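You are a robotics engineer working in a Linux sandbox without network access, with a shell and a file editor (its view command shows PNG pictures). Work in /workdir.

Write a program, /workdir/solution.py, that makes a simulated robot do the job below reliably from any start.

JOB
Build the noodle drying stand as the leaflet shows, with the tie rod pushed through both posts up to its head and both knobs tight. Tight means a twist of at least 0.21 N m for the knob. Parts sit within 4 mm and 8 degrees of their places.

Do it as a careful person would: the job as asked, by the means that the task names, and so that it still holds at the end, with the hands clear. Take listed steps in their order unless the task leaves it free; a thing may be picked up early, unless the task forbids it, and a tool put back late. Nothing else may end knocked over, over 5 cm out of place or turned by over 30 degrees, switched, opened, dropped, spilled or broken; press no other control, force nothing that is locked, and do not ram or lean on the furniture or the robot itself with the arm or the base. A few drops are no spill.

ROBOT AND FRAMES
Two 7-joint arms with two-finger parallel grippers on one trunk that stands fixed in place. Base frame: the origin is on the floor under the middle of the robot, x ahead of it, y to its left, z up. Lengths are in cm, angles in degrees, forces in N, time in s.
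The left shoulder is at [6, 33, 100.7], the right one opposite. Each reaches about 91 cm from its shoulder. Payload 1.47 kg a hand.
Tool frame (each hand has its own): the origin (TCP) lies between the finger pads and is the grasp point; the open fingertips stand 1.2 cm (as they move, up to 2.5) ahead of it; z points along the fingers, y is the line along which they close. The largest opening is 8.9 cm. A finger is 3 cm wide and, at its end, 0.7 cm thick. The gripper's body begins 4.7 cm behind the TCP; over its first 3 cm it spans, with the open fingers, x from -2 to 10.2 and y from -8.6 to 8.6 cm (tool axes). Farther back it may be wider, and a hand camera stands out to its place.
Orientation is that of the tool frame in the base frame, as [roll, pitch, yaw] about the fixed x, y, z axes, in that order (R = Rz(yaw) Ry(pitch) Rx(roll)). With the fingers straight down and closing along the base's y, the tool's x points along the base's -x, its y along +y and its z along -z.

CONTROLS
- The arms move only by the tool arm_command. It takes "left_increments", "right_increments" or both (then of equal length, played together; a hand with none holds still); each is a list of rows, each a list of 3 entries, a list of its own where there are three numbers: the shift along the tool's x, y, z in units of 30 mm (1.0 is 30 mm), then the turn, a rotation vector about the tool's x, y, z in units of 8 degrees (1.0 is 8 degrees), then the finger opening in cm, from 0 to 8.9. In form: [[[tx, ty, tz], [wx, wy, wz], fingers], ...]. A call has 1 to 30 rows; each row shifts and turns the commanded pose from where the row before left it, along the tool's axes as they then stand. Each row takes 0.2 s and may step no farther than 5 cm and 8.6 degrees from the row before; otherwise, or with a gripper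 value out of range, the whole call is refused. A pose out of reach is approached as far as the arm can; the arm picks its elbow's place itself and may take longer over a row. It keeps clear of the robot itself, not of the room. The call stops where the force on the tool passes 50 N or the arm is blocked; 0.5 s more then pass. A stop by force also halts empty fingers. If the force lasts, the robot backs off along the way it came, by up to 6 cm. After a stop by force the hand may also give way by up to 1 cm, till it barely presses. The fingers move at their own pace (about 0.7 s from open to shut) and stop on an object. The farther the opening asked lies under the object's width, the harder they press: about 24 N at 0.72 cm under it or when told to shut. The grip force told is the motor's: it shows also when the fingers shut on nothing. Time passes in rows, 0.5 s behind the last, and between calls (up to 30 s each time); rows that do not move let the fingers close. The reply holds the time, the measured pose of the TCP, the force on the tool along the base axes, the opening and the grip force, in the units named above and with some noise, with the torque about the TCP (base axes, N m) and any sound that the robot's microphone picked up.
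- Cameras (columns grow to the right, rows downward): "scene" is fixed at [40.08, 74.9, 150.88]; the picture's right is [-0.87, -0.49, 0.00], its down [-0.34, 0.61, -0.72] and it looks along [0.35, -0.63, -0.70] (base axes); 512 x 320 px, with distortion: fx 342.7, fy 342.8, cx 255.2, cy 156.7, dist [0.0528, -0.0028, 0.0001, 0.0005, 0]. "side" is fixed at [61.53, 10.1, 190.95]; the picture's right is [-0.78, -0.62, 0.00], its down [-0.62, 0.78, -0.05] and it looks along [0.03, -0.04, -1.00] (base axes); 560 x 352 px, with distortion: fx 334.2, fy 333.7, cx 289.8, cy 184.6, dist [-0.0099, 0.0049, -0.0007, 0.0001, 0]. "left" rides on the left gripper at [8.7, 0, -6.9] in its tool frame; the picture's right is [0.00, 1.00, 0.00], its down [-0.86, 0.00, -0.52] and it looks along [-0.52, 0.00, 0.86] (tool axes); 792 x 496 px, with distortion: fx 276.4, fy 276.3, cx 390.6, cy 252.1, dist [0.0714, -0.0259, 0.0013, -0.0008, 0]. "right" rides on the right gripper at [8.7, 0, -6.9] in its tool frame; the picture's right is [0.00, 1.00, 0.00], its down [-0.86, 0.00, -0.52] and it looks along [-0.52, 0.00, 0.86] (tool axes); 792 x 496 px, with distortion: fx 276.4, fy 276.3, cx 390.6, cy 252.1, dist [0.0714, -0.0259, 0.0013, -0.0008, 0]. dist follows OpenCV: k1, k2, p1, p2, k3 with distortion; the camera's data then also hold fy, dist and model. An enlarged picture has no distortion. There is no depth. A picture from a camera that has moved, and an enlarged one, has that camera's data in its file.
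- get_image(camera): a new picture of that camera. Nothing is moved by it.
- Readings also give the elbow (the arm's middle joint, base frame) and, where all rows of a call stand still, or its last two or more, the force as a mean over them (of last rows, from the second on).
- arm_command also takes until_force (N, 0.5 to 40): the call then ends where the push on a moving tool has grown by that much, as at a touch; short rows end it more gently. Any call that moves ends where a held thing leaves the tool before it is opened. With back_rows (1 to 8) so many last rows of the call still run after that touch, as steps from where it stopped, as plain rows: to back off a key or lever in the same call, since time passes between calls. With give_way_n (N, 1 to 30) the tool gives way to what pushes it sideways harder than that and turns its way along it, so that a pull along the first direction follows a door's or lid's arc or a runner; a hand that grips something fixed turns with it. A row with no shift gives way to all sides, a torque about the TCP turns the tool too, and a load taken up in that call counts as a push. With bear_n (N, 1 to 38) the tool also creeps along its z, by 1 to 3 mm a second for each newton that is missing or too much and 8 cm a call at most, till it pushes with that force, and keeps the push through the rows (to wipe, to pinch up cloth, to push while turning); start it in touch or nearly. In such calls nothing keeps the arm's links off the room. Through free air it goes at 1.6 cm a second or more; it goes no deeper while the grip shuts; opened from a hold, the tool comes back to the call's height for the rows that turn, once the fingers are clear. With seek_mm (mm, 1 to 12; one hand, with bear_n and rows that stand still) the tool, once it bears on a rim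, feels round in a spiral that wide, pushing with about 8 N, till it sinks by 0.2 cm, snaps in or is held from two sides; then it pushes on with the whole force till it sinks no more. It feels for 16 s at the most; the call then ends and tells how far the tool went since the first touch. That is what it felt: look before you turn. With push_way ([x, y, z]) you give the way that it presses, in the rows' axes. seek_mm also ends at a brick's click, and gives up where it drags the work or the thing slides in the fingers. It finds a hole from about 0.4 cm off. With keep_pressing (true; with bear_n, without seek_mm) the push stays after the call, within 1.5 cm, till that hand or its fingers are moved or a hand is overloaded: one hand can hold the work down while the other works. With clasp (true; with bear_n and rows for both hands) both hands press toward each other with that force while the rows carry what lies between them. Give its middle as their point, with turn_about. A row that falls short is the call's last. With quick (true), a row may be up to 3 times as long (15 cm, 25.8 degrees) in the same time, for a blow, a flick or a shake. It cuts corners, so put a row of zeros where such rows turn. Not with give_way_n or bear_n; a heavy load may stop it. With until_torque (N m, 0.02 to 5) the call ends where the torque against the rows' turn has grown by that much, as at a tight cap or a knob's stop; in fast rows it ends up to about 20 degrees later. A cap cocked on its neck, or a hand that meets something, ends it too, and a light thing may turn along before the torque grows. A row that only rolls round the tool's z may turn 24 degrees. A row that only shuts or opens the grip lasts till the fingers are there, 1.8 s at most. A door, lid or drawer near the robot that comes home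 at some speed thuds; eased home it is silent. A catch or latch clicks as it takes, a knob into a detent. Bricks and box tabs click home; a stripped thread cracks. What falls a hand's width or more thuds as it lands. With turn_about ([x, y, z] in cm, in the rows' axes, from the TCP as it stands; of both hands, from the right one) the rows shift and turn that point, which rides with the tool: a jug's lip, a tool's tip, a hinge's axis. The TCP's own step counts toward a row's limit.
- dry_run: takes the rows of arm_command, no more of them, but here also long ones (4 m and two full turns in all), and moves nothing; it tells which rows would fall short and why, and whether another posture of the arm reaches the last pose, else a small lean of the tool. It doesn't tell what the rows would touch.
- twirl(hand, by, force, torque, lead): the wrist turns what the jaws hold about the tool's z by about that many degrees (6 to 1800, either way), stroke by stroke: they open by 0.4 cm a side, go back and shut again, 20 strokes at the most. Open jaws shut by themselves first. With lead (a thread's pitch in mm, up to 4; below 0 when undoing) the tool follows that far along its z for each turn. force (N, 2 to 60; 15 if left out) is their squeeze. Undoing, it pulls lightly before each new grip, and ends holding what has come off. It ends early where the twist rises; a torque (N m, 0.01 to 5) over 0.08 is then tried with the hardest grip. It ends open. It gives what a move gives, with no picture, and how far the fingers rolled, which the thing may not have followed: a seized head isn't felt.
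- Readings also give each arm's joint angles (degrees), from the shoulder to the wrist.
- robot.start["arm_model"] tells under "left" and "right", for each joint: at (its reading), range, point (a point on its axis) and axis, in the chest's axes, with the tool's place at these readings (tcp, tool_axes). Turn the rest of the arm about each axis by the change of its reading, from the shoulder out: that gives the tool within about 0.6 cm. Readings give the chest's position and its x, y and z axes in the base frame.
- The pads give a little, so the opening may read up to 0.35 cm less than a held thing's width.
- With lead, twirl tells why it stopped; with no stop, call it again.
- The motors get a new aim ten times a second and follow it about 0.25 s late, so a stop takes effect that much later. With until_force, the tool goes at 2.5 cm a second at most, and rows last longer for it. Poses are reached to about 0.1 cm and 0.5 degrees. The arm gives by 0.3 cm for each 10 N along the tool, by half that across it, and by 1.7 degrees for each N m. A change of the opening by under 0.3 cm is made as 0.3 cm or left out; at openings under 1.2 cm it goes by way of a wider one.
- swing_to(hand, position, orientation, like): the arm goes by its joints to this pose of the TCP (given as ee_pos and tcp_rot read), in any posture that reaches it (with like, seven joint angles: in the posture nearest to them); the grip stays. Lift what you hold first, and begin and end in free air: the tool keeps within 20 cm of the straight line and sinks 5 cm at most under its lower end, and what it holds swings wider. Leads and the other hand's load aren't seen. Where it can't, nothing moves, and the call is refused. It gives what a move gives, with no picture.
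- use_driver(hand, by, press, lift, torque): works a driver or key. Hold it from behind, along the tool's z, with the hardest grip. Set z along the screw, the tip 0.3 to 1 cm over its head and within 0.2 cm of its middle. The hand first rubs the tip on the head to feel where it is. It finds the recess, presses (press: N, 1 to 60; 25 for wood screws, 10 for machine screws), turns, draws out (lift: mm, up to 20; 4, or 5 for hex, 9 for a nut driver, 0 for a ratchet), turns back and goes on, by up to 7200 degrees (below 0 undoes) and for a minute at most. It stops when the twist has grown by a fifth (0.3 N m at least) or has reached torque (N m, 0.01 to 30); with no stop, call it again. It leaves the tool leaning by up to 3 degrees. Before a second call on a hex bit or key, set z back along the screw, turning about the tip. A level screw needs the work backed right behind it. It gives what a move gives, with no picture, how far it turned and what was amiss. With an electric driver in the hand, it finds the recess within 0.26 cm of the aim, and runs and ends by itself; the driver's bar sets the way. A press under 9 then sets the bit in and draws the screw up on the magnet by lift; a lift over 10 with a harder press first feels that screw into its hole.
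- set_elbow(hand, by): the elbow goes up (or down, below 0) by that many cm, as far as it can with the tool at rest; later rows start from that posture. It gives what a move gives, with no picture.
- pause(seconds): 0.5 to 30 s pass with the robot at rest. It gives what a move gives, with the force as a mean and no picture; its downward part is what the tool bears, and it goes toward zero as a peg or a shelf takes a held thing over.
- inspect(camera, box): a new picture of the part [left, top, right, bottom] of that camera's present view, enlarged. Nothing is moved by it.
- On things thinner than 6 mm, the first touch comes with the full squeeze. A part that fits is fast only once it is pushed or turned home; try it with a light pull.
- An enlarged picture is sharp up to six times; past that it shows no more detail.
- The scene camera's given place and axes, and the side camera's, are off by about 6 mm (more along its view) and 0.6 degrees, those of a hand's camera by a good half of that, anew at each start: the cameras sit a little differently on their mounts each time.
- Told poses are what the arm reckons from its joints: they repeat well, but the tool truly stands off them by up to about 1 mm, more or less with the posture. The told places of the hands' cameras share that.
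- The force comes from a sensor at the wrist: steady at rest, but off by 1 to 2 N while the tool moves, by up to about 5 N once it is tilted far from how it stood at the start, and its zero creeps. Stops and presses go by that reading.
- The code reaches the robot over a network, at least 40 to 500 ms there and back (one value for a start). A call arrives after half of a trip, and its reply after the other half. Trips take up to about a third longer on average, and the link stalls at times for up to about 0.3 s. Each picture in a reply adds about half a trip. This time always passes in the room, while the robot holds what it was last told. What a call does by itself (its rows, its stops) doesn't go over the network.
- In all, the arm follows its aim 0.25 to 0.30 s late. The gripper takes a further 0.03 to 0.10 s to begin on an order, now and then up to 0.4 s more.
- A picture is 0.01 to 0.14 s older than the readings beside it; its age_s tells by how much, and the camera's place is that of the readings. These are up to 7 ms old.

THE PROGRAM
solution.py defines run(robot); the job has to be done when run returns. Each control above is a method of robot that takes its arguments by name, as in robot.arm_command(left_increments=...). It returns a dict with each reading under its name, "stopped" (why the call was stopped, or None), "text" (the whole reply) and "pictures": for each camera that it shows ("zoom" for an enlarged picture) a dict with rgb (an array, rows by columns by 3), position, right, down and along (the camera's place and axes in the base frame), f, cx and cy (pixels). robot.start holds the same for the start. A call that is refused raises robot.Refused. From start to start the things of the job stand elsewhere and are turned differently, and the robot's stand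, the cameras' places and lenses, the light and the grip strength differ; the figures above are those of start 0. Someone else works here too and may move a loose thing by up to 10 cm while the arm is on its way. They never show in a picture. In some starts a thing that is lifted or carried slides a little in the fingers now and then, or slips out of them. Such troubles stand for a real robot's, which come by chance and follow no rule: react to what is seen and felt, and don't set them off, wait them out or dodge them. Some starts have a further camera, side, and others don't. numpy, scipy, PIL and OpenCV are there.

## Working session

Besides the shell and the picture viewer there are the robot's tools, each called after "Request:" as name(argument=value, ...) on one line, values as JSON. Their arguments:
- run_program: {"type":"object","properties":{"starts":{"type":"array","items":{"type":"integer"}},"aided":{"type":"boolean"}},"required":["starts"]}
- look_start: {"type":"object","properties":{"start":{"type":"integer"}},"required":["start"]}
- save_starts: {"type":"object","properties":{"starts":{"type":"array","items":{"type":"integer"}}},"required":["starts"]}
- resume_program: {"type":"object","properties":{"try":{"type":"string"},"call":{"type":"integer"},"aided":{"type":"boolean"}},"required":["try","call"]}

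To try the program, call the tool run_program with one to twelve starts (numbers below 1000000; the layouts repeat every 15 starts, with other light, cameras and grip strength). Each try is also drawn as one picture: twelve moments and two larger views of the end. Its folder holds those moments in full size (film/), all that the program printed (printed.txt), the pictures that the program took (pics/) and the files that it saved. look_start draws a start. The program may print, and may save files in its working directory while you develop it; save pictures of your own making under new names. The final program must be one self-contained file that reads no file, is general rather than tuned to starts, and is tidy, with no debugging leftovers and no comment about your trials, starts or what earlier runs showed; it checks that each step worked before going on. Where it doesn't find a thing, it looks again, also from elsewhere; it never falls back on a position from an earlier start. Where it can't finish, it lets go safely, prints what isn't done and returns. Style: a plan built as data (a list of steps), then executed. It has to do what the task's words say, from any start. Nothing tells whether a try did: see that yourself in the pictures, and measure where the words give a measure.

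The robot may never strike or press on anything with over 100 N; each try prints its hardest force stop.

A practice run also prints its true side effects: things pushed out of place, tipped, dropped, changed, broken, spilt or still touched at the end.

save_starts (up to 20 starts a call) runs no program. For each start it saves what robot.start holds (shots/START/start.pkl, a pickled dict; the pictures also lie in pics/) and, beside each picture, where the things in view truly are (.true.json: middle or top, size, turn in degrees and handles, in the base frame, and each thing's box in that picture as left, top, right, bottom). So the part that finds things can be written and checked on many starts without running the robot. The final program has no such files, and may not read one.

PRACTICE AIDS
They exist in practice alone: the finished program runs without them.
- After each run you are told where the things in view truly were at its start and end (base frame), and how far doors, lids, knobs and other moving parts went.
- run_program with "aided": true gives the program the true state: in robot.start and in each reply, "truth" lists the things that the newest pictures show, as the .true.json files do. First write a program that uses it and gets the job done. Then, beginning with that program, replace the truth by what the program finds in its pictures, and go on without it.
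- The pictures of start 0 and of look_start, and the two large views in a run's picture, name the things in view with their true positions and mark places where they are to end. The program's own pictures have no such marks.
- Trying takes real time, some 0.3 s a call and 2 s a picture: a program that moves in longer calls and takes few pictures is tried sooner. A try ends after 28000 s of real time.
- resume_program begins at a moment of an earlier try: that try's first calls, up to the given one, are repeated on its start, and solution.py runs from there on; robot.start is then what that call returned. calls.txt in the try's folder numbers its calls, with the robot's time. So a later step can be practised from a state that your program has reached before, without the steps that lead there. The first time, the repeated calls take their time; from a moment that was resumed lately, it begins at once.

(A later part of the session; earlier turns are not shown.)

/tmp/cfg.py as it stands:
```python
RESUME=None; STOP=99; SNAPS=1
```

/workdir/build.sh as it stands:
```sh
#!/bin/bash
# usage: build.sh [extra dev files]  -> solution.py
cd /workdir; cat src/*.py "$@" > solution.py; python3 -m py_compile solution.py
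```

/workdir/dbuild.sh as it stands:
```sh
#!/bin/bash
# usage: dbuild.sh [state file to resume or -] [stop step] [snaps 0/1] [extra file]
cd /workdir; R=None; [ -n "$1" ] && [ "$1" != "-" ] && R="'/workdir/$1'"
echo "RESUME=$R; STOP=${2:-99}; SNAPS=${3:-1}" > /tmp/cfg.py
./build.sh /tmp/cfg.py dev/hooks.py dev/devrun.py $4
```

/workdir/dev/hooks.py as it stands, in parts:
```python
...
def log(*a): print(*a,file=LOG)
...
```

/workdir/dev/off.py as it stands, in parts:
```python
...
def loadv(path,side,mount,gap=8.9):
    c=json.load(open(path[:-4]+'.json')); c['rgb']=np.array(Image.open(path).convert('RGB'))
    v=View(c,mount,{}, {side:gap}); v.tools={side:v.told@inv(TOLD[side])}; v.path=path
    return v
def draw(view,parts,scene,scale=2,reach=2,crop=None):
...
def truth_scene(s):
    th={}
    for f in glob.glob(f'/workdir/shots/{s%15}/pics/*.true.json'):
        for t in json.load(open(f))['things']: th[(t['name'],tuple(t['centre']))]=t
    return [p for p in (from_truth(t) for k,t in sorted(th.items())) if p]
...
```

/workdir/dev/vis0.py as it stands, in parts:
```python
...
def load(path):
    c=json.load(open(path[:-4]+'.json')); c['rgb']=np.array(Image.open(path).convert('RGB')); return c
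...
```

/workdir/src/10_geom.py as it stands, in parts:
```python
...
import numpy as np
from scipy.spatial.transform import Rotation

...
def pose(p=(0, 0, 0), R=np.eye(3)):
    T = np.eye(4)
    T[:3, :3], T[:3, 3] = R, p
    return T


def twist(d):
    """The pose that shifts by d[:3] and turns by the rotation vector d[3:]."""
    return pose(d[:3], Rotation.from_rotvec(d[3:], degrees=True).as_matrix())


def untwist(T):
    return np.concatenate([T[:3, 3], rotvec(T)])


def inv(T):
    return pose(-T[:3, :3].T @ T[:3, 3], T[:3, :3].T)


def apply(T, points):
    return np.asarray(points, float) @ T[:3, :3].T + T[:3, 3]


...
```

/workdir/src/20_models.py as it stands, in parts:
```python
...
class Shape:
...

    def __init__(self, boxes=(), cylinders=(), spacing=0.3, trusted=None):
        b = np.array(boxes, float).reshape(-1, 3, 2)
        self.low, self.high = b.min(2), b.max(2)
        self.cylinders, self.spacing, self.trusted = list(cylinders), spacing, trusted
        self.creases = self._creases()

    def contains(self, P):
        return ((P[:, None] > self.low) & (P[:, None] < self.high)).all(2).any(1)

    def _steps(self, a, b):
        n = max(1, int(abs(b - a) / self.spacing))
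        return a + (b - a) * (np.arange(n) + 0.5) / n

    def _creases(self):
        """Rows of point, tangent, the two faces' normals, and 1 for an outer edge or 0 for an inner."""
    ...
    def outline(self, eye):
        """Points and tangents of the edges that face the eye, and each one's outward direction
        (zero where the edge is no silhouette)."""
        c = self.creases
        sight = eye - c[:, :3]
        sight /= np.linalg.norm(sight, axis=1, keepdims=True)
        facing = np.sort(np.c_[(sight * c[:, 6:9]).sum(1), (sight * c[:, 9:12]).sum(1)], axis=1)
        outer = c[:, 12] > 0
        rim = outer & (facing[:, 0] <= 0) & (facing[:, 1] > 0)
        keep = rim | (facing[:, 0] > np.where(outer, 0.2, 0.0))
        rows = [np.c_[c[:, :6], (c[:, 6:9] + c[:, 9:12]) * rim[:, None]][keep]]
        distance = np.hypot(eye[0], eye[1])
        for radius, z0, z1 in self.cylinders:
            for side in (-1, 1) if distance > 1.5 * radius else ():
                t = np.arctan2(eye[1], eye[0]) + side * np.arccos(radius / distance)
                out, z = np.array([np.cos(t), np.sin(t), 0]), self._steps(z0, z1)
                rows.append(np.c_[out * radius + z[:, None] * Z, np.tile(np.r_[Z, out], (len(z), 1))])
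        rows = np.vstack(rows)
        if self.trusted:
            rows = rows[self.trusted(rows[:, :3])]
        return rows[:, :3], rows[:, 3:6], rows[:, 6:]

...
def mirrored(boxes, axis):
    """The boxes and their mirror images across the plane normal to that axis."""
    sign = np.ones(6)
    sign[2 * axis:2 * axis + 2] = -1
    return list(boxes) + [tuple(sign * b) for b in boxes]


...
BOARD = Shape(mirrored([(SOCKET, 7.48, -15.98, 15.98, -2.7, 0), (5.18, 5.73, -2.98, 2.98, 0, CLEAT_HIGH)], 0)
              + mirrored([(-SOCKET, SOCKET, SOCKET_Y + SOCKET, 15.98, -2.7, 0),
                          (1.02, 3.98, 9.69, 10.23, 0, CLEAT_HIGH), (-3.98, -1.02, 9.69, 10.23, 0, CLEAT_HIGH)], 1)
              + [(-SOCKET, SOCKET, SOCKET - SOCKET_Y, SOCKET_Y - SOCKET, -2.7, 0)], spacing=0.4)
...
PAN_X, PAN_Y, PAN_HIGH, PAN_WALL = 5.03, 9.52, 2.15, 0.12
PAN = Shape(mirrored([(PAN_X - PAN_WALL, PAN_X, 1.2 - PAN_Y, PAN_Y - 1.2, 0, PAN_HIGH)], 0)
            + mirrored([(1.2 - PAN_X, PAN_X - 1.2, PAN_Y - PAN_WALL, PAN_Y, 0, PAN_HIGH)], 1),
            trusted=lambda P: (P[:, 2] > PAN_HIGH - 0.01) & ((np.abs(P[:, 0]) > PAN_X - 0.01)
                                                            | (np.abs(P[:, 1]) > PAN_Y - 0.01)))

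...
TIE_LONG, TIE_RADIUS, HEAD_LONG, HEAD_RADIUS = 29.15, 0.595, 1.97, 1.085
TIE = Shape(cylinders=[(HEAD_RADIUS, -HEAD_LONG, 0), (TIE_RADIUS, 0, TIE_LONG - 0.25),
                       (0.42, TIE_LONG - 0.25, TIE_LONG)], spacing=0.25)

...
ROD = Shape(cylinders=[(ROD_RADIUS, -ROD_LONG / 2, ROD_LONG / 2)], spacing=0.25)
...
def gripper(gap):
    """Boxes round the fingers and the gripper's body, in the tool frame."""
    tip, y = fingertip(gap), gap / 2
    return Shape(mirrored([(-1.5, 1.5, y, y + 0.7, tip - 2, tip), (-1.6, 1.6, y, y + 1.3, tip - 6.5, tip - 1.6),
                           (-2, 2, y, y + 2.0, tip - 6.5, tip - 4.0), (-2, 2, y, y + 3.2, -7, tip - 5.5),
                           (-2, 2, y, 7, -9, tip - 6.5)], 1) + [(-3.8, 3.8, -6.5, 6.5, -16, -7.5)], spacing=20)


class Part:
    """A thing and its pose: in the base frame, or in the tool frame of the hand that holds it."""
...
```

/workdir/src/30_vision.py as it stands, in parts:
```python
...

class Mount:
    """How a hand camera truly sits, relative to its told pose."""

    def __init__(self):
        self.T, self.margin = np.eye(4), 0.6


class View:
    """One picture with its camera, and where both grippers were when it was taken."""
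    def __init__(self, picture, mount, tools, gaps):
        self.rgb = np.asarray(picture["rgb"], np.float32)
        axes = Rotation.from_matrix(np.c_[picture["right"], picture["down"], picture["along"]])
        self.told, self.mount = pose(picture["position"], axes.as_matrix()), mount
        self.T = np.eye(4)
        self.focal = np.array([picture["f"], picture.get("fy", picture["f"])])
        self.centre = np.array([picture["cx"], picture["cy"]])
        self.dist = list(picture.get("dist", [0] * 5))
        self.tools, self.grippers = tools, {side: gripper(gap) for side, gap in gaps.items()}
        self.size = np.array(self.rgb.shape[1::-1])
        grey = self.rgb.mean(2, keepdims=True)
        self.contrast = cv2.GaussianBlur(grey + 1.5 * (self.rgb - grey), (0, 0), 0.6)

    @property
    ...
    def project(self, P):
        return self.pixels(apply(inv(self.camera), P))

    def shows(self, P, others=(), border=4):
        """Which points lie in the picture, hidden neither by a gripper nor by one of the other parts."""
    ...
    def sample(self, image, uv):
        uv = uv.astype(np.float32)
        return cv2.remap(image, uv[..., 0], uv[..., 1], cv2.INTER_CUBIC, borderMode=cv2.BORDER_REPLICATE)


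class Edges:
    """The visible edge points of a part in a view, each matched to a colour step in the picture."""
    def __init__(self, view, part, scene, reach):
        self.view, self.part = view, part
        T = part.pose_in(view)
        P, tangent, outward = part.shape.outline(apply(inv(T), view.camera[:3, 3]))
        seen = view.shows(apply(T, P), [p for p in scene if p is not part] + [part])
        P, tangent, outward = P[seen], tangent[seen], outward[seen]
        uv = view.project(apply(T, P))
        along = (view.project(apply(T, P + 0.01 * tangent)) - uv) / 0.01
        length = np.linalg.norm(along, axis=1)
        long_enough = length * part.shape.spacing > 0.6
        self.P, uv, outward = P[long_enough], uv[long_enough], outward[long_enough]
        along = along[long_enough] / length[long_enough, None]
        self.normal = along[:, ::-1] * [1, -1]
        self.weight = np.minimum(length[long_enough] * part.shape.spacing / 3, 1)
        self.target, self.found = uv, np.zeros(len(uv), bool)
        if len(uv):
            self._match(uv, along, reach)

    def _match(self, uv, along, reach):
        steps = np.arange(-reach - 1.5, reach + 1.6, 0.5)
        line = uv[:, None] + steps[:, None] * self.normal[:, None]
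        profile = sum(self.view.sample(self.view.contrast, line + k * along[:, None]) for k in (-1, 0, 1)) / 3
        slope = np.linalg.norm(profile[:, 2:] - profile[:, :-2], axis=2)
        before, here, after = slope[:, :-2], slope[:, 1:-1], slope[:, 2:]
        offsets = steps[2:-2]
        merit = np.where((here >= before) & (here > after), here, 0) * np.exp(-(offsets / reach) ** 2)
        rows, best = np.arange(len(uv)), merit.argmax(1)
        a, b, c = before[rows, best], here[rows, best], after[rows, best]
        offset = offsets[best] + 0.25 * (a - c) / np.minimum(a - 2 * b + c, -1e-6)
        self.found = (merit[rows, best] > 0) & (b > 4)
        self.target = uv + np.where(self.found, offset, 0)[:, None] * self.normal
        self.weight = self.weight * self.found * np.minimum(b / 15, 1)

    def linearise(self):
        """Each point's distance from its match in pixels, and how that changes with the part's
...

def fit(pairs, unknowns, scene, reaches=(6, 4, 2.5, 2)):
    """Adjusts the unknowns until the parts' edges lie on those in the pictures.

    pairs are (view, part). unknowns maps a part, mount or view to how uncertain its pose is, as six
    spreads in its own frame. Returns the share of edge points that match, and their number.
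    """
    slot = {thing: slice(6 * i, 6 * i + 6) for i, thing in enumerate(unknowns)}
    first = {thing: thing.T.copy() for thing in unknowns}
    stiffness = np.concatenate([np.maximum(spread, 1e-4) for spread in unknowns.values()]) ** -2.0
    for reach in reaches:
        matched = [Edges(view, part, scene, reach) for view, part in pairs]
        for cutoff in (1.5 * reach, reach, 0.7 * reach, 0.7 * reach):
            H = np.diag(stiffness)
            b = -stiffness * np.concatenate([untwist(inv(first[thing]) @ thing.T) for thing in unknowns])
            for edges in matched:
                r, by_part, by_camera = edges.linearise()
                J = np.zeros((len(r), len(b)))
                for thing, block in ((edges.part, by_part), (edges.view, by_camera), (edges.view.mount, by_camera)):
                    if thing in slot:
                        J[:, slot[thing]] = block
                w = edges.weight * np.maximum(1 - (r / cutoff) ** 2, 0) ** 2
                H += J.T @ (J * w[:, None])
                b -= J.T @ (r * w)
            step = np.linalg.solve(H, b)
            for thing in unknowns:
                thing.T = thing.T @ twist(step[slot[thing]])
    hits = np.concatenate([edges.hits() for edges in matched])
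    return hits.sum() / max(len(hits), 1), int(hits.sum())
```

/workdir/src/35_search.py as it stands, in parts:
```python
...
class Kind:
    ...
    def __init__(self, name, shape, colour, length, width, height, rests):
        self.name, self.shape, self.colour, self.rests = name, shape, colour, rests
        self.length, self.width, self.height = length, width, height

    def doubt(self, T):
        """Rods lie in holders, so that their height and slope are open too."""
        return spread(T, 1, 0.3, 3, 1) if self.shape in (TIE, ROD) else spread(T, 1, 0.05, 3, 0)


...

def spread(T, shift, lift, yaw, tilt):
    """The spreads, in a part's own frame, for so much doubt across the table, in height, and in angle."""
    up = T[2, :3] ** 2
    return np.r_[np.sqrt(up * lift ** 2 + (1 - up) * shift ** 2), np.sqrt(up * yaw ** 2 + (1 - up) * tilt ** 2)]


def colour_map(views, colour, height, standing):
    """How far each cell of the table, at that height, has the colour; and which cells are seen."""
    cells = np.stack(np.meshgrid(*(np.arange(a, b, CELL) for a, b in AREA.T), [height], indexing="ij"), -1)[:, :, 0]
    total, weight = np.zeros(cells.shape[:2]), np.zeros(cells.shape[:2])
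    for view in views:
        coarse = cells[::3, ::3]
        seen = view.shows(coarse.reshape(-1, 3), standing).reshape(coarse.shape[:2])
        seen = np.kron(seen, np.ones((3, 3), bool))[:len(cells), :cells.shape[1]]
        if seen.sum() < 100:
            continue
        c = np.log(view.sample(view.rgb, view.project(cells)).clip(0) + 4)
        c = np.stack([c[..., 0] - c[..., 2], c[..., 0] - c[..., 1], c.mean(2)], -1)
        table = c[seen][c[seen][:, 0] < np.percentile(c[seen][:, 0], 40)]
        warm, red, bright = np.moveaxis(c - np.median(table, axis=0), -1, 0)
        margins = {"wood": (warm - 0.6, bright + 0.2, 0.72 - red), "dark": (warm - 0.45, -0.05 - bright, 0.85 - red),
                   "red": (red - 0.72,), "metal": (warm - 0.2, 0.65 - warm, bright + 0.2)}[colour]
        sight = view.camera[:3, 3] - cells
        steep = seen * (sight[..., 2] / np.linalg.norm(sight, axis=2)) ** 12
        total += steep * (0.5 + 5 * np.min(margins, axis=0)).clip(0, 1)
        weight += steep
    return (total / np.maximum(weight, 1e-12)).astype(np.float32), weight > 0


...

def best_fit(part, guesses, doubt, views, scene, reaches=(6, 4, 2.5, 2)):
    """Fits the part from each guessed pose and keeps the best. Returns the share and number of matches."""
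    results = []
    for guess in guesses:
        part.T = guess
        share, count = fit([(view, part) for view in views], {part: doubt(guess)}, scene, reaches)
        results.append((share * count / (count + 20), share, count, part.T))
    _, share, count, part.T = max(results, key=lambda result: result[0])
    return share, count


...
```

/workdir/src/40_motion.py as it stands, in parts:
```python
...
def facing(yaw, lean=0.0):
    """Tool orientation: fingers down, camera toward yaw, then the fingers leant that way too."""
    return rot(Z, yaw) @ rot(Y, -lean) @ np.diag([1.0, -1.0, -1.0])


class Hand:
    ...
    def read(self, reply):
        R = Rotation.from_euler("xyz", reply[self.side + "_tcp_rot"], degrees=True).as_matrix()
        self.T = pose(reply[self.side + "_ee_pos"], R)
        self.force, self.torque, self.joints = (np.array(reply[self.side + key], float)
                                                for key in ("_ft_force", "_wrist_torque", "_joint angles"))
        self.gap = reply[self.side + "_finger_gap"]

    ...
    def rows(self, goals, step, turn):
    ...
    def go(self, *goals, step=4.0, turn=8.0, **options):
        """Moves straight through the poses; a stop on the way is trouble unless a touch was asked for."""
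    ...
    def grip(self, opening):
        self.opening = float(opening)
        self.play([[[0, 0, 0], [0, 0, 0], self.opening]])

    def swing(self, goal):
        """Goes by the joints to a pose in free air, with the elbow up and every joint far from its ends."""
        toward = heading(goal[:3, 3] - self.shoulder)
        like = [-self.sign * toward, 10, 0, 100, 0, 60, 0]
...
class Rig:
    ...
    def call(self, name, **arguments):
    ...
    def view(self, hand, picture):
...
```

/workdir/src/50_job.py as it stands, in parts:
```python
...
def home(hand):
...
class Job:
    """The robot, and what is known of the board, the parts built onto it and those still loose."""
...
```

```bash
cd /workdir && python3 - <<'E'
import re
def sub(path,a,b,n=1):
    s=open(path).read(); assert a in s,(path,a); open(path,'w').write(s.replace(a,b) if n==0 else s.replace(a,b,n))
m='src/20_models.py'
sub(m,"def __init__(self, boxes=(), cylinders=(), spacing=0.3, trusted=None):","def __init__(self, boxes=(), cylinders=(), spacing=0.3, shiny=False, trusted=None):")
sub(m,"self.cylinders, self.spacing, self.trusted = list(cylinders), spacing, trusted","self.cylinders, self.spacing, self.shiny, self.trusted = list(cylinders), spacing, shiny, trusted")
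sub(m,"rows = rows[self.trusted(rows[:, :3])]","rows = rows[self.trusted(rows[:, :3]) & rows[:, 6:].any(1)]")
sub(m,"""            + mirrored([(1.2 - PAN_X, PAN_X - 1.2, PAN_Y - PAN_WALL, PAN_Y, 0, PAN_HIGH)], 1),
            trusted=lambda P: (P[:, 2] > PAN_HIGH - 0.01) & ((np.abs(P[:, 0]) > PAN_X - 0.01)
                                                            | (np.abs(P[:, 1]) > PAN_Y - 0.01)))""",
"""            + mirrored([(1.2 - PAN_X, PAN_X - 1.2, PAN_Y - PAN_WALL, PAN_Y, 0, PAN_HIGH)], 1)
            + [(PAN_WALL - PAN_X, PAN_X - PAN_WALL, PAN_WALL - PAN_Y, PAN_Y - PAN_WALL, 0, PAN_HIGH - 0.3)], shiny=True,
            trusted=lambda P: (P[:, 2] > PAN_HIGH - 0.01) & (np.abs(P[:, :2]) > [PAN_X - 0.01, PAN_Y - 0.01]).any(1))""")
sub(m,"(0.42, TIE_LONG - 0.25, TIE_LONG)], spacing=0.25)","(0.42, TIE_LONG - 0.25, TIE_LONG)], spacing=0.25, shiny=True)")
v='src/30_vision.py'
sub(v,"""        self.contrast = cv2.GaussianBlur(grey + 1.5 * (self.rgb - grey), (0, 0), 0.6)
""","""        self.contrast = {shiny: cv2.GaussianBlur(light * grey + hue * (self.rgb - grey), (0, 0), 0.6)
                         for shiny, light, hue in ((False, 1.0, 1.5), (True, 0.3, 2.5))}
""")
sub(v,"""        profile = sum(self.view.sample(self.view.contrast, line + k * along[:, None]) for k in (-1, 0, 1)) / 3
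""","""        image = self.view.contrast[self.part.shape.shiny]
        profile = sum(self.view.sample(image, line + k * along[:, None]) for k in (-1, 0, 1)) / 3
""")
s=open(v).read(); i=s.index("def fit(")
s=s[:i]+'''def doubt(shift, turn, frame=np.eye(4)):
    """The weight matrix for a pose that is uncertain by so much along and about the axes of that frame."""
    R, p = inv(frame)[:3, :3], inv(frame)[:3, 3]
    to_frame = np.block([[R, np.radians(np.cross(p, R.T).T)], [np.zeros((3, 3)), R]])
    spreads = np.maximum(np.r_[shift * np.ones(3), turn * np.ones(3)], 1e-3)
    return to_frame.T @ np.diag(spreads ** -2.0) @ to_frame


def fit(pairs, unknowns, scene, reaches=(6, 4, 2.5, 2)):
    """Adjusts the unknowns until the parts' edges lie on those in the pictures.

    pairs are (view, part). unknowns maps a part, mount or view to the doubt about its pose.
    Returns the share of edge points that match, and their number.
    """
    slot = {thing: slice(6 * i, 6 * i + 6) for i, thing in enumerate(unknowns)}
    first = {thing: thing.T.copy() for thing in unknowns}
    prior = block_diag(*unknowns.values())
    for reach in reaches:
        matched = [Edges(view, part, scene, reach) for view, part in pairs]
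        for cutoff in (1.5 * reach, reach, 0.7 * reach, 0.7 * reach):
            H, b = prior.copy(), -prior @ np.concatenate([untwist(inv(first[thing]) @ thing.T) for thing in unknowns])
            for edges in matched:
                r, by_part, by_camera = edges.linearise()
                J = np.zeros((len(r), len(b)))
                for thing, block in ((edges.part, by_part), (edges.view, by_camera), (edges.view.mount, by_camera)):
                    if thing in slot:
                        J[:, slot[thing]] = block
                w = edges.weight * np.maximum(1 - (r / cutoff) ** 2, 0) ** 2
                H += J.T @ (J * w[:, None])
                b -= J.T @ (r * w)
            step = np.linalg.solve(H, b)
            for thing in unknowns:
                thing.T = thing.T @ twist(step[slot[thing]])
    hits = np.concatenate([edges.hits() for edges in matched])
    return hits.sum() / max(len(hits), 1), int(hits.sum())
'''
open(v,'w').write(s)
sub('src/10_geom.py',"from scipy.spatial","from scipy.linalg import block_diag\nfrom scipy.spatial")
f='src/35_search.py'
sub(f,"""        return spread(T, 1, 0.3, 3, 1) if self.shape in (TIE, ROD) else spread(T, 1, 0.05, 3, 0)
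""","""        lift, tilt = (0.3, 1) if self.shape in (TIE, ROD) else (0.05, 0)
        return doubt([1, 1, lift], [tilt, tilt, 3], pose(R=T[:3, :3].T))
""")
s=open(f).read(); i=s.index("def spread("); j=s.index("def colour_map"); s=s[:i]+s[j:]
s=s.replace("def best_fit(part, guesses, doubt, views","def best_fit(part, guesses, doubt_at, views").replace("{part: doubt(guess)}","{part: doubt_at(guess)}")
open(f,'w').write(s)
E
cat > dev/t_pan.py <<'E'
exec(open('/workdir/dev/off.py').read())
import pickle
st=pickle.load(open('/workdir/runs/008_start0/state_01.pkl','rb'))
M={}
for s,(T,m,o) in st['hands'].items(): M[s]=Mount(); M[s].T=T; M[s].margin=m
print([(n,T[:3,3]) for n,T,h in st['parts']])
board=Part('board',BOARD,st['parts'][0][1])
fs=sorted(glob.glob('/workdir/runs/008_start0/pics/0[5-9]*.png')); print(fs)
for a,b in ((0,1),(2,3),(4,5)):
    V=[loadv(fs[a],'left',M['left'],0.3),loadv(fs[b],'right',M['right'])]
    pan=Part('pan',PAN,board.T@pose([0.2,0.2,1.5+(a==4)*1.]))
    q=fit([(v,pan) for v in V],{pan:doubt(.5,3)},[board],(12,8,5,3,2))
    print(q,untwist(inv(board.T)@pan.T),apply(pan.T,[0,0,1.1]), untwist(inv(V[0].tools['left'])@pan.T))
Image.fromarray(np.vstack([draw(v,[pan],[board],1) for v in V])).save('pics/t.png')
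E
python3 dev/t_pan.py
```

```text
[('board', array([70.832,  2.459, 76.9  ])), ('pan', array([86.417,  4.157, 74.035])), ('post', array([ 56.174, -20.123,  75.122])), ('post', array([ 58.802, -24.093,  75.16 ])), ('tie rod', array([ 58.42 , -41.527,  75.968])), ('bar', array([ 74.527, -34.661,  74.028])), ('bar', array([ 79.4  , -29.613,  74.056])), ('knob', array([56.765, -1.239, 74.071])), ('knob', array([58.97 , 15.137, 74.085])), ('rod', array([70.394, 23.664, 75.858])), ('rod', array([71.005, 27.899, 75.839])), ('rod', array([71.531, 31.979, 75.83 ])), ('rod', array([72.636, 40.418, 75.813])), ('rod', array([73.192, 44.499, 75.786])), ('rod', array([72.088, 36.247, 75.813]))]
['/workdir/runs/008_start0/pics/050_left.png', '/workdir/runs/008_start0/pics/051_right.png', '/workdir/runs/008_start0/pics/053_left.png', '/workdir/runs/008_start0/pics/054_right.png', '/workdir/runs/008_start0/pics/056_left.png', '/workdir/runs/008_start0/pics/057_right.png', '/workdir/runs/008_start0/pics/071_right.png', '/workdir/runs/008_start0/pics/073_right.png']
(np.float64(0.41304347826086957), 57) [ 0.282  0.364  1.312  0.917 -2.33   4.608] [71.051  2.816 79.311] [  -1.867    9.213    3.143 -165.001    6.442  -64.549]
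(np.float64(0.4368421052631579), 83) [ 1.164  0.837  0.677  5.885 -2.271  2.439] [71.914  3.243 78.67 ] [  -1.423    8.422    4.518 -160.098    0.5    -60.259]
(np.float64(0.3769633507853403), 72) [1.207 0.799 0.775 6.833 2.235 2.975] [72.047  3.195 78.766] [  -2.154    7.548    5.246 -156.784    0.253  -66.255]
```

View /workdir/pics/t.png

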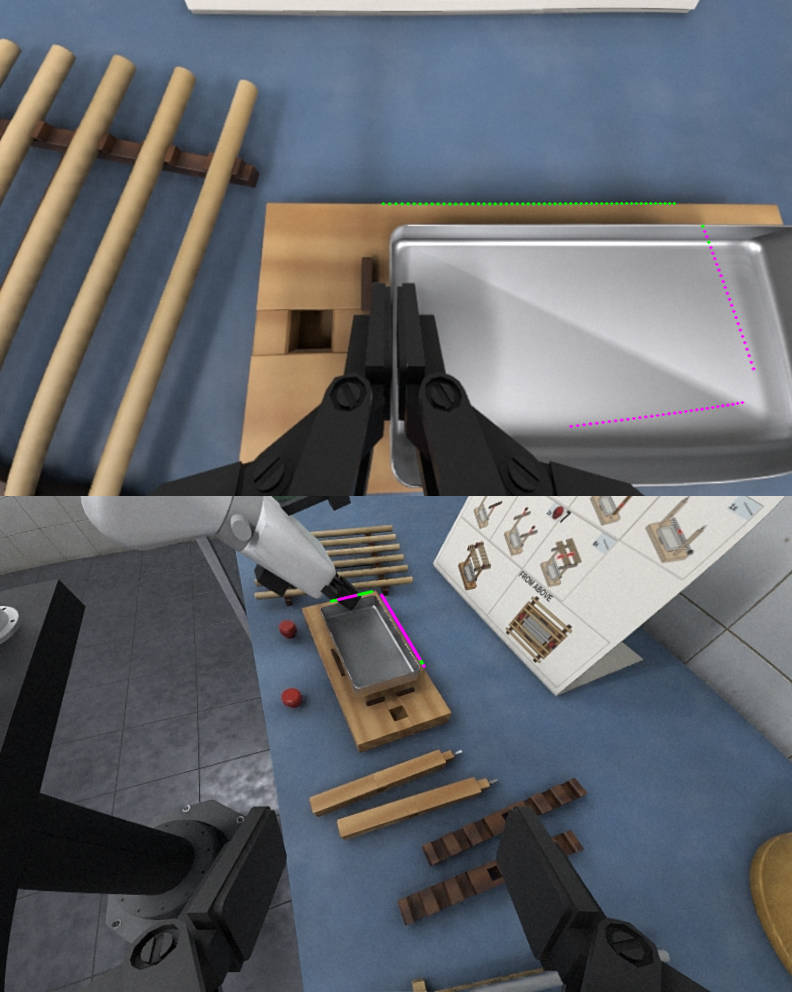

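```bash
cd /workdir && cat > dev/t_col.py <<'E'
exec(open('/workdir/dev/off.py').read())
for s in range(15):
    tr=truth_scene(s); out={}
    for side in ('left','right'):
        v=loadv(f'/workdir/shots/{s}/pics/'+[f for f in os.listdir(f'/workdir/shots/{s}/pics') if f.endswith(side+'.png')][0],side,Mount())
        P={'board':apply(tr[0].T,[[6.5,0,0],[-6.5,0,0],[0,0,0],[3,3,0],[-3,-3,0]]),'table':np.array([[54,y,74] for y in range(-40,41,10)]+[[80,y,74] for y in (14,-14)])}
        for p in tr:
            if p.name=='flour pan': P['pan']=apply(p.T,[[0,0,0],[2,2,0],[-2,-2,0],[2,-5,0]])
            if p.name=='knob': P.setdefault('knob',np.zeros((0,3))); P['knob']=np.vstack([P['knob'],apply(p.T,[[0,0,2.2]])])
            if p.name=='notched bar': P['bar']=apply(p.T,[[2,0,2],[-2,0,2],[5,0,2],[-5,0,2]])
        for k,Q in P.items():
            ok=v.shows(Q)
            if ok.sum():
                c=np.median(v.sample(v.rgb,v.project(Q[ok])[None])[0],0); out[side[0]+k]='%.2f/%d'%(np.log((c[0]+4)/(c[2]+4)),c.mean())
    print(s,out)
E
python3 dev/t_col.py
```

```text
0 {'ltable': '-0.35/113', 'lpan': '0.00/141', 'lknob': '1.21/89', 'lbar': '0.59/69', 'rboard': '0.61/143', 'rtable': '-0.41/115', 'rpan': '-0.00/144', 'rknob': '1.12/91'}
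1 {'lboard': '0.66/111', 'ltable': '-0.34/93', 'lpan': '-0.00/120', 'lknob': '1.20/70', 'lbar': '0.48/52', 'rboard': '0.71/117', 'rtable': '-0.36/96', 'rpan': '0.02/117', 'rknob': '1.19/72'}
2 {'lboard': '0.67/116', 'ltable': '-0.35/90', 'lknob': '1.11/81', 'rboard': '0.64/113', 'rtable': '-0.41/90', 'rpan': '-0.01/112', 'rknob': '1.21/69'}
3 {'ltable': '-0.36/83', 'lpan': '-0.03/101', 'lknob': '1.20/66', 'lbar': '0.06/57', 'rboard': '0.65/110', 'rtable': '-0.39/85', 'rpan': '-0.00/107', 'rknob': '1.19/70'}
4 {'lboard': '0.68/117', 'ltable': '-0.33/87', 'lknob': '1.19/74', 'rboard': '0.83/129', 'rtable': '-0.18/96', 'rpan': '0.17/126', 'rknob': '1.38/84'}
5 {'lboard': '0.70/93', 'ltable': '-0.36/76', 'lknob': '0.06/70', 'rtable': '-0.36/87', 'rpan': '0.01/114', 'rknob': '1.17/71'}
6 {'lboard': '0.62/123', 'ltable': '-0.39/95', 'lknob': '1.11/81', 'rboard': '0.61/130', 'rtable': '-0.41/96', 'rpan': '-0.02/126', 'rknob': '1.18/79'}
7 {'lboard': '0.69/138', 'ltable': '-0.34/107', 'lknob': '1.09/94', 'rboard': '0.67/130', 'rtable': '-0.34/92', 'rpan': '0.01/126', 'rknob': '1.24/77'}
8 {'lboard': '0.65/134', 'ltable': '-0.35/101', 'lknob': '1.11/84', 'rboard': '0.62/144', 'rtable': '-0.39/106', 'rpan': '-0.01/130', 'rknob': '1.19/85'}
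9 {'lboard': '0.68/128', 'ltable': '-0.40/104', 'lknob': '-0.37/95', 'rboard': '0.65/146', 'rtable': '-0.37/119', 'rpan': '0.01/143', 'rknob': '1.18/92'}
10 {'lboard': '0.52/118', 'ltable': '-0.48/96', 'lknob': '1.03/77', 'rboard': '0.65/104', 'rtable': '-0.37/80', 'rpan': '-0.00/107', 'rknob': '0.88/71'}
11 {'lboard': '0.56/112', 'ltable': '-0.42/97', 'lknob': '1.12/68', 'lbar': '0.34/43', 'rboard': '0.69/124', 'rtable': '-0.38/102', 'rpan': '0.00/129', 'rknob': '1.10/76'}
12 {'lboard': '0.59/112', 'ltable': '-0.45/86', 'lknob': '0.93/76', 'rboard': '0.59/122', 'rtable': '-0.44/92', 'rpan': '-0.06/121', 'rknob': '1.10/72'}
13 {'ltable': '-0.38/115', 'lpan': '-0.02/146', 'lknob': '1.14/88', 'lbar': '0.37/70', 'rboard': '0.64/158', 'rtable': '-0.35/122', 'rpan': '0.01/145', 'rknob': '1.20/95'}
14 {'lboard': '0.65/116', 'ltable': '-0.36/88', 'lknob': '1.06/71', 'rboard': '0.67/127', 'rtable': '-0.36/96', 'rpan': '0.01/125', 'rknob': '1.24/77'}
```

```bash
cd /workdir && cat > dev/ed.py <<'E'
def sub(path,a,b,n=1):
    path='/workdir/'+path; s=open(path).read(); assert a in s,(path,a); open(path,'w').write(s.replace(a,b) if n==0 else s.replace(a,b,n))
E
python3 - <<'E'
exec(open('dev/ed.py').read())
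v='src/30_vision.py'
sub(v,"""    \"\"\"How a hand camera truly sits, relative to its told pose.\"\"\"

    def __init__(self):
        self.T, self.margin = np.eye(4), 0.6
""","""    \"\"\"How a hand camera truly sits, relative to its told pose, and its colour cast.\"\"\"

    def __init__(self):
        self.T, self.margin, self.cast = np.eye(4), 0.6, 0.0
""")
sub(v,"""(True, 0.3, 2.5))}
""","""(True, 0.3, 2.5))}
        smooth = cv2.GaussianBlur(self.rgb, (0, 0), 0.8) + 4
        self.warmth = np.log(smooth[..., 0] / smooth[..., 2])
""")
sub(v,"""        if len(uv):
            self._match(uv, along, reach)

    def _match(self, uv, along, reach):""","""        if len(uv):
            side = np.sign(((view.project(apply(T, self.P + 0.01 * outward)) - uv) * self.normal).sum(1).round(6))
            self._match(uv, along, side, reach)

    def _match(self, uv, along, side, reach):""")
sub(v,"""        rows, best = np.arange""","""        inside = self.view.sample(self.view.warmth, line[:, 2:-2] - 2 * (side[:, None] * self.normal)[:, None])
        inside -= self.view.mount.cast
        merit *= (side[:, None] == 0) | ((inside > TABLE_WARMTH / 2)
                                         & ((inside < WOOD_WARMTH / 2) | (not self.part.shape.shiny)))
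        rows, best = np.arange""")
sub(v,"""class Mount:""","""WOOD_WARMTH, TABLE_WARMTH = 0.65, -0.4      # log(red / blue); metal has none


class Mount:""")
m='src/20_models.py'
sub(m,"""        self.creases = self._creases()
""","""        self.creases = self._creases()
        self.points = np.vstack([self.creases[:, :3]] + [
            [[radius * x, radius * y, z] for z in self._steps(z0, z1) for x, y in ((1, 0), (0, 1), (-1, 0), (0, -1))]
            for radius, z0, z1 in self.cylinders])
""")
sub(m,"""    def contains(self, P):
        return ((P[:, None] > self.low) & (P[:, None] < self.high)).all(2).any(1)
""","""    def contains(self, P, grow=0.0):
        return ((P[:, None] > self.low - grow) & (P[:, None] < self.high + grow)).all(2).any(1)
""")
sub(m,"""+ [(-3.8, 3.8, -6.5, 6.5, -16, -7.5)], spacing=20)""","""
                 + [(-3.8, 3.8, -6.5, 6.5, -16, -7.5), (-4.5, 4.5, -4.5, 4.5, -29, -16), (3, 11, -4.5, 4.5, -12, -8.2)],
                 spacing=40)""")
sub(m,"1) \n","1)\n")
E
python3 - <<'E'
exec(open('/workdir/dev/ed.py').read())
sub('dev/t_pan.py',"board.T@pose([0.2,0.2,1.5+(a==4)*1.])","board.T@pose([[0.2,0.2,1.5],[0,-.2,1.5],[0,-.5,2.5]][a//2])")
E
python3 dev/t_pan.py
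```

```text
[('board', array([70.832,  2.459, 76.9  ])), ('pan', array([86.417,  4.157, 74.035])), ('post', array([ 56.174, -20.123,  75.122])), ('post', array([ 58.802, -24.093,  75.16 ])), ('tie rod', array([ 58.42 , -41.527,  75.968])), ('bar', array([ 74.527, -34.661,  74.028])), ('bar', array([ 79.4  , -29.613,  74.056])), ('knob', array([56.765, -1.239, 74.071])), ('knob', array([58.97 , 15.137, 74.085])), ('rod', array([70.394, 23.664, 75.858])), ('rod', array([71.005, 27.899, 75.839])), ('rod', array([71.531, 31.979, 75.83 ])), ('rod', array([72.636, 40.418, 75.813])), ('rod', array([73.192, 44.499, 75.786])), ('rod', array([72.088, 36.247, 75.813]))]
['/workdir/runs/008_start0/pics/050_left.png', '/workdir/runs/008_start0/pics/051_right.png', '/workdir/runs/008_start0/pics/053_left.png', '/workdir/runs/008_start0/pics/054_right.png', '/workdir/runs/008_start0/pics/056_left.png', '/workdir/runs/008_start0/pics/057_right.png', '/workdir/runs/008_start0/pics/071_right.png', '/workdir/runs/008_start0/pics/073_right.png']
(np.float64(0.9197080291970803), 126) [-0.142  0.292  1.249 -0.228 -1.591 -0.404] [70.644  2.745 79.249] [ -2.21    9.288   2.887 166.951   0.041  66.551]
(np.float64(0.7853107344632768), 139) [-0.103  0.846  0.064  1.888 -0.775  0.11 ] [70.67   3.261 78.064] [  -2.764    8.416    4.089 -163.557   -0.481  -64.024]
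(np.float64(0.616), 77) [-0.829 -1.641  3.605 -6.236 -1.586 -1.994] [70.06   0.893 81.599] [ -1.72   10.123   1.885 164.133  -0.506  62.999]
```

```bash
cd /workdir && python3 - <<'E'
s=open('dev/t_pan.py').read(); i=s.index('for a,b in')
s=s[:i]+'''
T=None; ims=[]
for a,b in ((0,1),(2,3),(4,5)):
    V=[loadv(fs[a],'left',M['left'],0.3),loadv(fs[b],'right',M['right'])]
    pan=Part('pan',PAN,board.T@pose([0.2,0.2,1.5]) if T is None else V[0].tools['left']@T)
    q=fit([(v,pan) for v in V],{pan:doubt(.5,3)},[board],(8,5,3,2))
    T=inv(V[0].tools['left'])@pan.T
    print(q,untwist(inv(board.T)@pan.T),apply(pan.T,[0,0,1.1]), untwist(T))
    ims.append(np.vstack([draw(v,[pan],[board],1) for v in V]))
Image.fromarray(np.hstack(ims[::2])).save('pics/t.png')
'''
open('dev/t_pan.py','w').write(s)
E
python3 dev/t_pan.py | tail -3
```

```text
(np.float64(0.9197080291970803), 126) [-0.142  0.292  1.249 -0.231 -1.592 -0.405] [70.644  2.745 79.249] [ -2.211   9.288   2.888 166.947   0.04   66.549]
(np.float64(0.8848920863309353), 123) [-0.334  0.351  0.699 -0.421  0.917 -0.644] [70.497  2.799 78.699] [  -2.501    8.941    3.492 -164.848   -0.186  -67.337]
(np.float64(0.5968992248062015), 77) [-0.633 -0.89   2.998 -5.718 -1.078 -1.883] [70.224  1.644 80.993] [ -1.984   9.346   2.431 164.339  -0.387  63.919]
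```

View /workdir/pics/t.png

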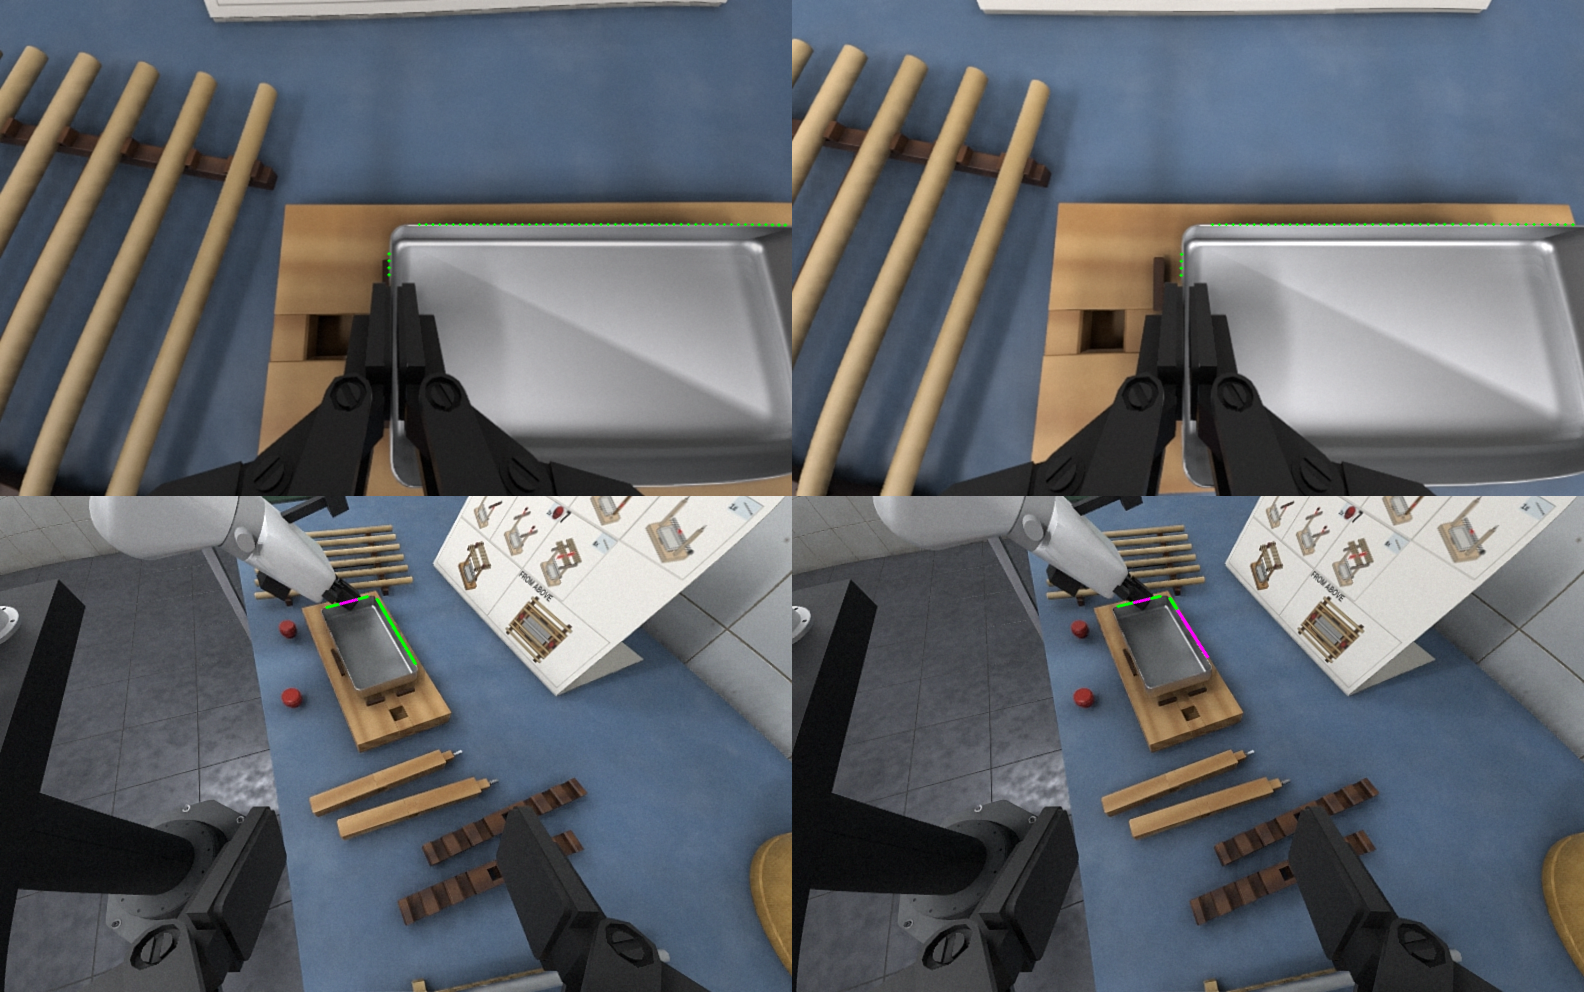

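```bash
cd /workdir && cat > dev/e6.py <<'E'
def run(robot):
    job=Job(robot); L,R=job.left,job.right
    for h in (L,R): h.swing(home(h))
    out=[]
    R.swing(pose([50,-8,112],facing(0,0)))
    L.swing(pose([48,22,112],facing(-90,115)))
    L.grip(8.9)
    for T,g in ((pose([50,-8,112],facing(0,0)),8.9),(pose([50,-8,112],facing(90,0)),8.9),(pose([50,-8,112],facing(90,0)),2.2),(pose([50,-8,112],facing(90,0)),0.0)):
        R.go(T); R.grip(g)
        pic=job.rig.call('inspect',camera='left',box=[200,40,600,400])['pictures']['zoom']
        out.append((pic,R.T,R.gap))
    pickle.dump(out,open('grip.pkl','wb'))
E
./dbuild.sh - 99 1 dev/e6.py
```

```text
(no output)
```

Request:
run_program(starts=[0])

```text
start 0: the program crashed; ended at 10 s after 4 calls; force stops 0; side effects: none; picture: runs/009_start0/film.png
truly, at the start (base frame, cm): base board middle [70.9, 2.5, 75.7], turned -87.0 degrees; post middle [67.5, -19.5, 75.1], turned -87.0 degrees; notched bar middle [79.6, -29.6, 75.0], turned -86.0 degrees; post middle [70.1, -24.3, 75.1], turned -91.0 degrees; notched bar middle [74.7, -34.6, 75.0], turned -89.0 degrees; tie rod middle [71.9, -44.0, 75.8], turned -99.0 degrees; drying rod middle [73.2, 44.5, 75.8], turned -97.0 degrees; drying rod middle [72.6, 40.4, 75.8], turned -97.0 degrees; drying rod middle [72.1, 36.3, 75.8], turned -97.0 degrees; drying rod middle [71.5, 32.0, 75.8], turned -97.0 degrees; drying rod middle [71.0, 27.9, 75.8], turned -97.0 degrees; drying rod middle [70.4, 23.7, 75.8], turned -97.0 degrees; flour pan middle [86.5, 4.2, 75.1], turned -89.0 degrees; knob middle [59.0, 15.1, 75.1], turned -80.0 degrees; knob middle [56.8, -1.3, 75.1], turned -95.0 degrees
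truly, at the end (base frame, cm): base board middle [70.9, 2.5, 75.7], turned -87.0 degrees; post middle [67.5, -19.5, 75.1], turned -87.0 degrees; notched bar middle [79.6, -29.6, 75.0], turned -86.0 degrees; post middle [70.1, -24.3, 75.1], turned -91.0 degrees; notched bar middle [74.7, -34.6, 75.0], turned -89.0 degrees; tie rod middle [71.9, -44.0, 75.8], turned -99.0 degrees; drying rod middle [73.2, 44.5, 75.8], turned -97.0 degrees; drying rod middle [72.6, 40.4, 75.8], turned -97.0 degrees; drying rod middle [72.1, 36.3, 75.8], turned -97.0 degrees; drying rod middle [71.5, 32.0, 75.8], turned -97.0 degrees; drying rod middle [71.0, 27.9, 75.8], turned -97.0 degrees; drying rod middle [70.4, 23.7, 75.8], turned -97.0 degrees; flour pan middle [86.5, 4.2, 75.1], turned -89.0 degrees; knob middle [59.0, 15.1, 75.1], turned -80.0 degrees; knob middle [56.8, -1.3, 75.1], turned -95.0 degrees
Traceback (most recent call last):
  File "solution.py", line 584, in call
    reply = getattr(self.robot, name)(**arguments)
Refused: it found no way there; nothing moved

During handling of the above exception, another exception occurred:

Traceback (most recent call last):
  File "solution.py", line 946, in run
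    L.swing(pose([48,22,112],facing(-90,115)))
    ~~~~~~~^^^^^^^^^^^^^^^^^^^^^^^^^^^^^^^^^^^
  File "solution.py", line 569, in swing
    self.rig.call("swing_to", hand=self.side, position=goal[:3, 3].tolist(), like=like,
    ~~~~~~~~~~~~~^^^^^^^^^^^^^^^^^^^^^^^^^^^^^^^^^^^^^^^^^^^^^^^^^^^^^^^^^^^^^^^^^^^^^^
  File "solution.py", line 878, in _c
    r=_call(self,name,**a); NCALL[0]+=1
  File "solution.py", line 586, in call
    raise Trouble(f"{name} was refused: {refusal}")
<run_path>.Trouble: swing_to was refused: it found no way there; nothing moved
```

```bash
cd /workdir && cat > dev/e6.py <<'E'
def run(robot):
    job=Job(robot); L,R=job.left,job.right
    for h in (L,R): h.swing(home(h))
    out=[]
    R.swing(pose([54,-12,108],facing(0,0)))
    L.go(pose([54,22,106],facing(-90,100)))
    for T,g in ((pose([54,-12,108],facing(0,0)),8.9),(pose([54,-12,108],facing(90,0)),8.9),(pose([54,-12,108],facing(90,0)),2.2),(pose([54,-12,108],facing(90,0)),0.0)):
        R.go(T); R.grip(g)
        pic=job.rig.call('inspect',camera='left',box=[246,0,546,260])['pictures']['zoom']
        out.append((pic,R.T,R.gap))
    pickle.dump(out,open('grip.pkl','wb'))
E
./dbuild.sh - 99 1 dev/e6.py
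```

```text
(no output)
```

Request:
run_program(starts=[0])

```text
start 0: the program ran to its end; ended at 25 s after 16 calls; force stops 0; side effects: none; picture: runs/010_start0/film.png
truly, at the start (base frame, cm): base board middle [70.9, 2.5, 75.7], turned -87.0 degrees; post middle [67.5, -19.5, 75.1], turned -87.0 degrees; notched bar middle [79.6, -29.6, 75.0], turned -86.0 degrees; post middle [70.1, -24.3, 75.1], turned -91.0 degrees; notched bar middle [74.7, -34.6, 75.0], turned -89.0 degrees; tie rod middle [71.9, -44.0, 75.8], turned -99.0 degrees; drying rod middle [73.2, 44.5, 75.8], turned -97.0 degrees; drying rod middle [72.6, 40.4, 75.8], turned -97.0 degrees; drying rod middle [72.1, 36.3, 75.8], turned -97.0 degrees; drying rod middle [71.5, 32.0, 75.8], turned -97.0 degrees; drying rod middle [71.0, 27.9, 75.8], turned -97.0 degrees; drying rod middle [70.4, 23.7, 75.8], turned -97.0 degrees; flour pan middle [86.5, 4.2, 75.1], turned -89.0 degrees; knob middle [59.0, 15.1, 75.1], turned -80.0 degrees; knob middle [56.8, -1.3, 75.1], turned -95.0 degrees
truly, at the end (base frame, cm): base board middle [70.9, 2.5, 75.7], turned -87.0 degrees; post middle [67.5, -19.5, 75.1], turned -87.0 degrees; notched bar middle [79.6, -29.6, 75.0], turned -86.0 degrees; post middle [70.1, -24.3, 75.1], turned -91.0 degrees; notched bar middle [74.7, -34.6, 75.0], turned -89.0 degrees; tie rod middle [71.9, -44.0, 75.8], turned -99.0 degrees; drying rod middle [73.2, 44.5, 75.8], turned -97.0 degrees; drying rod middle [72.6, 40.4, 75.8], turned -97.0 degrees; drying rod middle [72.1, 36.3, 75.8], turned -97.0 degrees; drying rod middle [71.5, 32.0, 75.8], turned -97.0 degrees; drying rod middle [71.0, 27.9, 75.8], turned -97.0 degrees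; drying rod middle [70.4, 23.7, 75.8], turned -97.0 degrees; flour pan middle [86.5, 4.2, 75.1], turned -89.0 degrees; knob middle [59.0, 15.1, 75.1], turned -80.0 degrees; knob middle [56.8, -1.3, 75.1], turned -95.0 degrees; rod holder middle [71.8, 34.2, 74.9], turned -97.0 degrees
```

```bash
cd /workdir && cat > dev/t_grip.py <<'E'
exec(open('/workdir/dev/off.py').read())
import pickle
st=pickle.load(open('/workdir/runs/008_start0/state_01.pkl','rb'))
m=Mount(); m.T=st['hands']['left'][0]
ims=[]
for pic,T,gap in pickle.load(open('/workdir/runs/010_start0/grip.pkl','rb')):
    v=View(pic,m,{},{}); im=np.ascontiguousarray(v.rgb.astype(np.uint8)); g=gripper(gap)
    for lo,hi in zip(g.low,g.high):
        for k,a,b in np.ndindex(3,2,2):
            i,j=(k+1)%3,(k+2)%3; P=np.zeros((2,3)); P[:,k]=lo[k],hi[k]; P[:,i]=(lo,hi)[a][i]; P[:,j]=(lo,hi)[b][j]
            uv=v.project(apply(T,P))
            if (uv>-900).all(): cv2.line(im,tuple((uv[0]*16).astype(int)),tuple((uv[1]*16).astype(int)),(255,0,255),1,cv2.LINE_AA,4)
    ims.append(im)
print(ims[0].shape)
Image.fromarray(np.vstack([np.hstack(ims[:2]),np.hstack(ims[2:])])).save('pics/t.png')
E
python3 dev/t_grip.py
```

```text
(498, 792, 3)
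```

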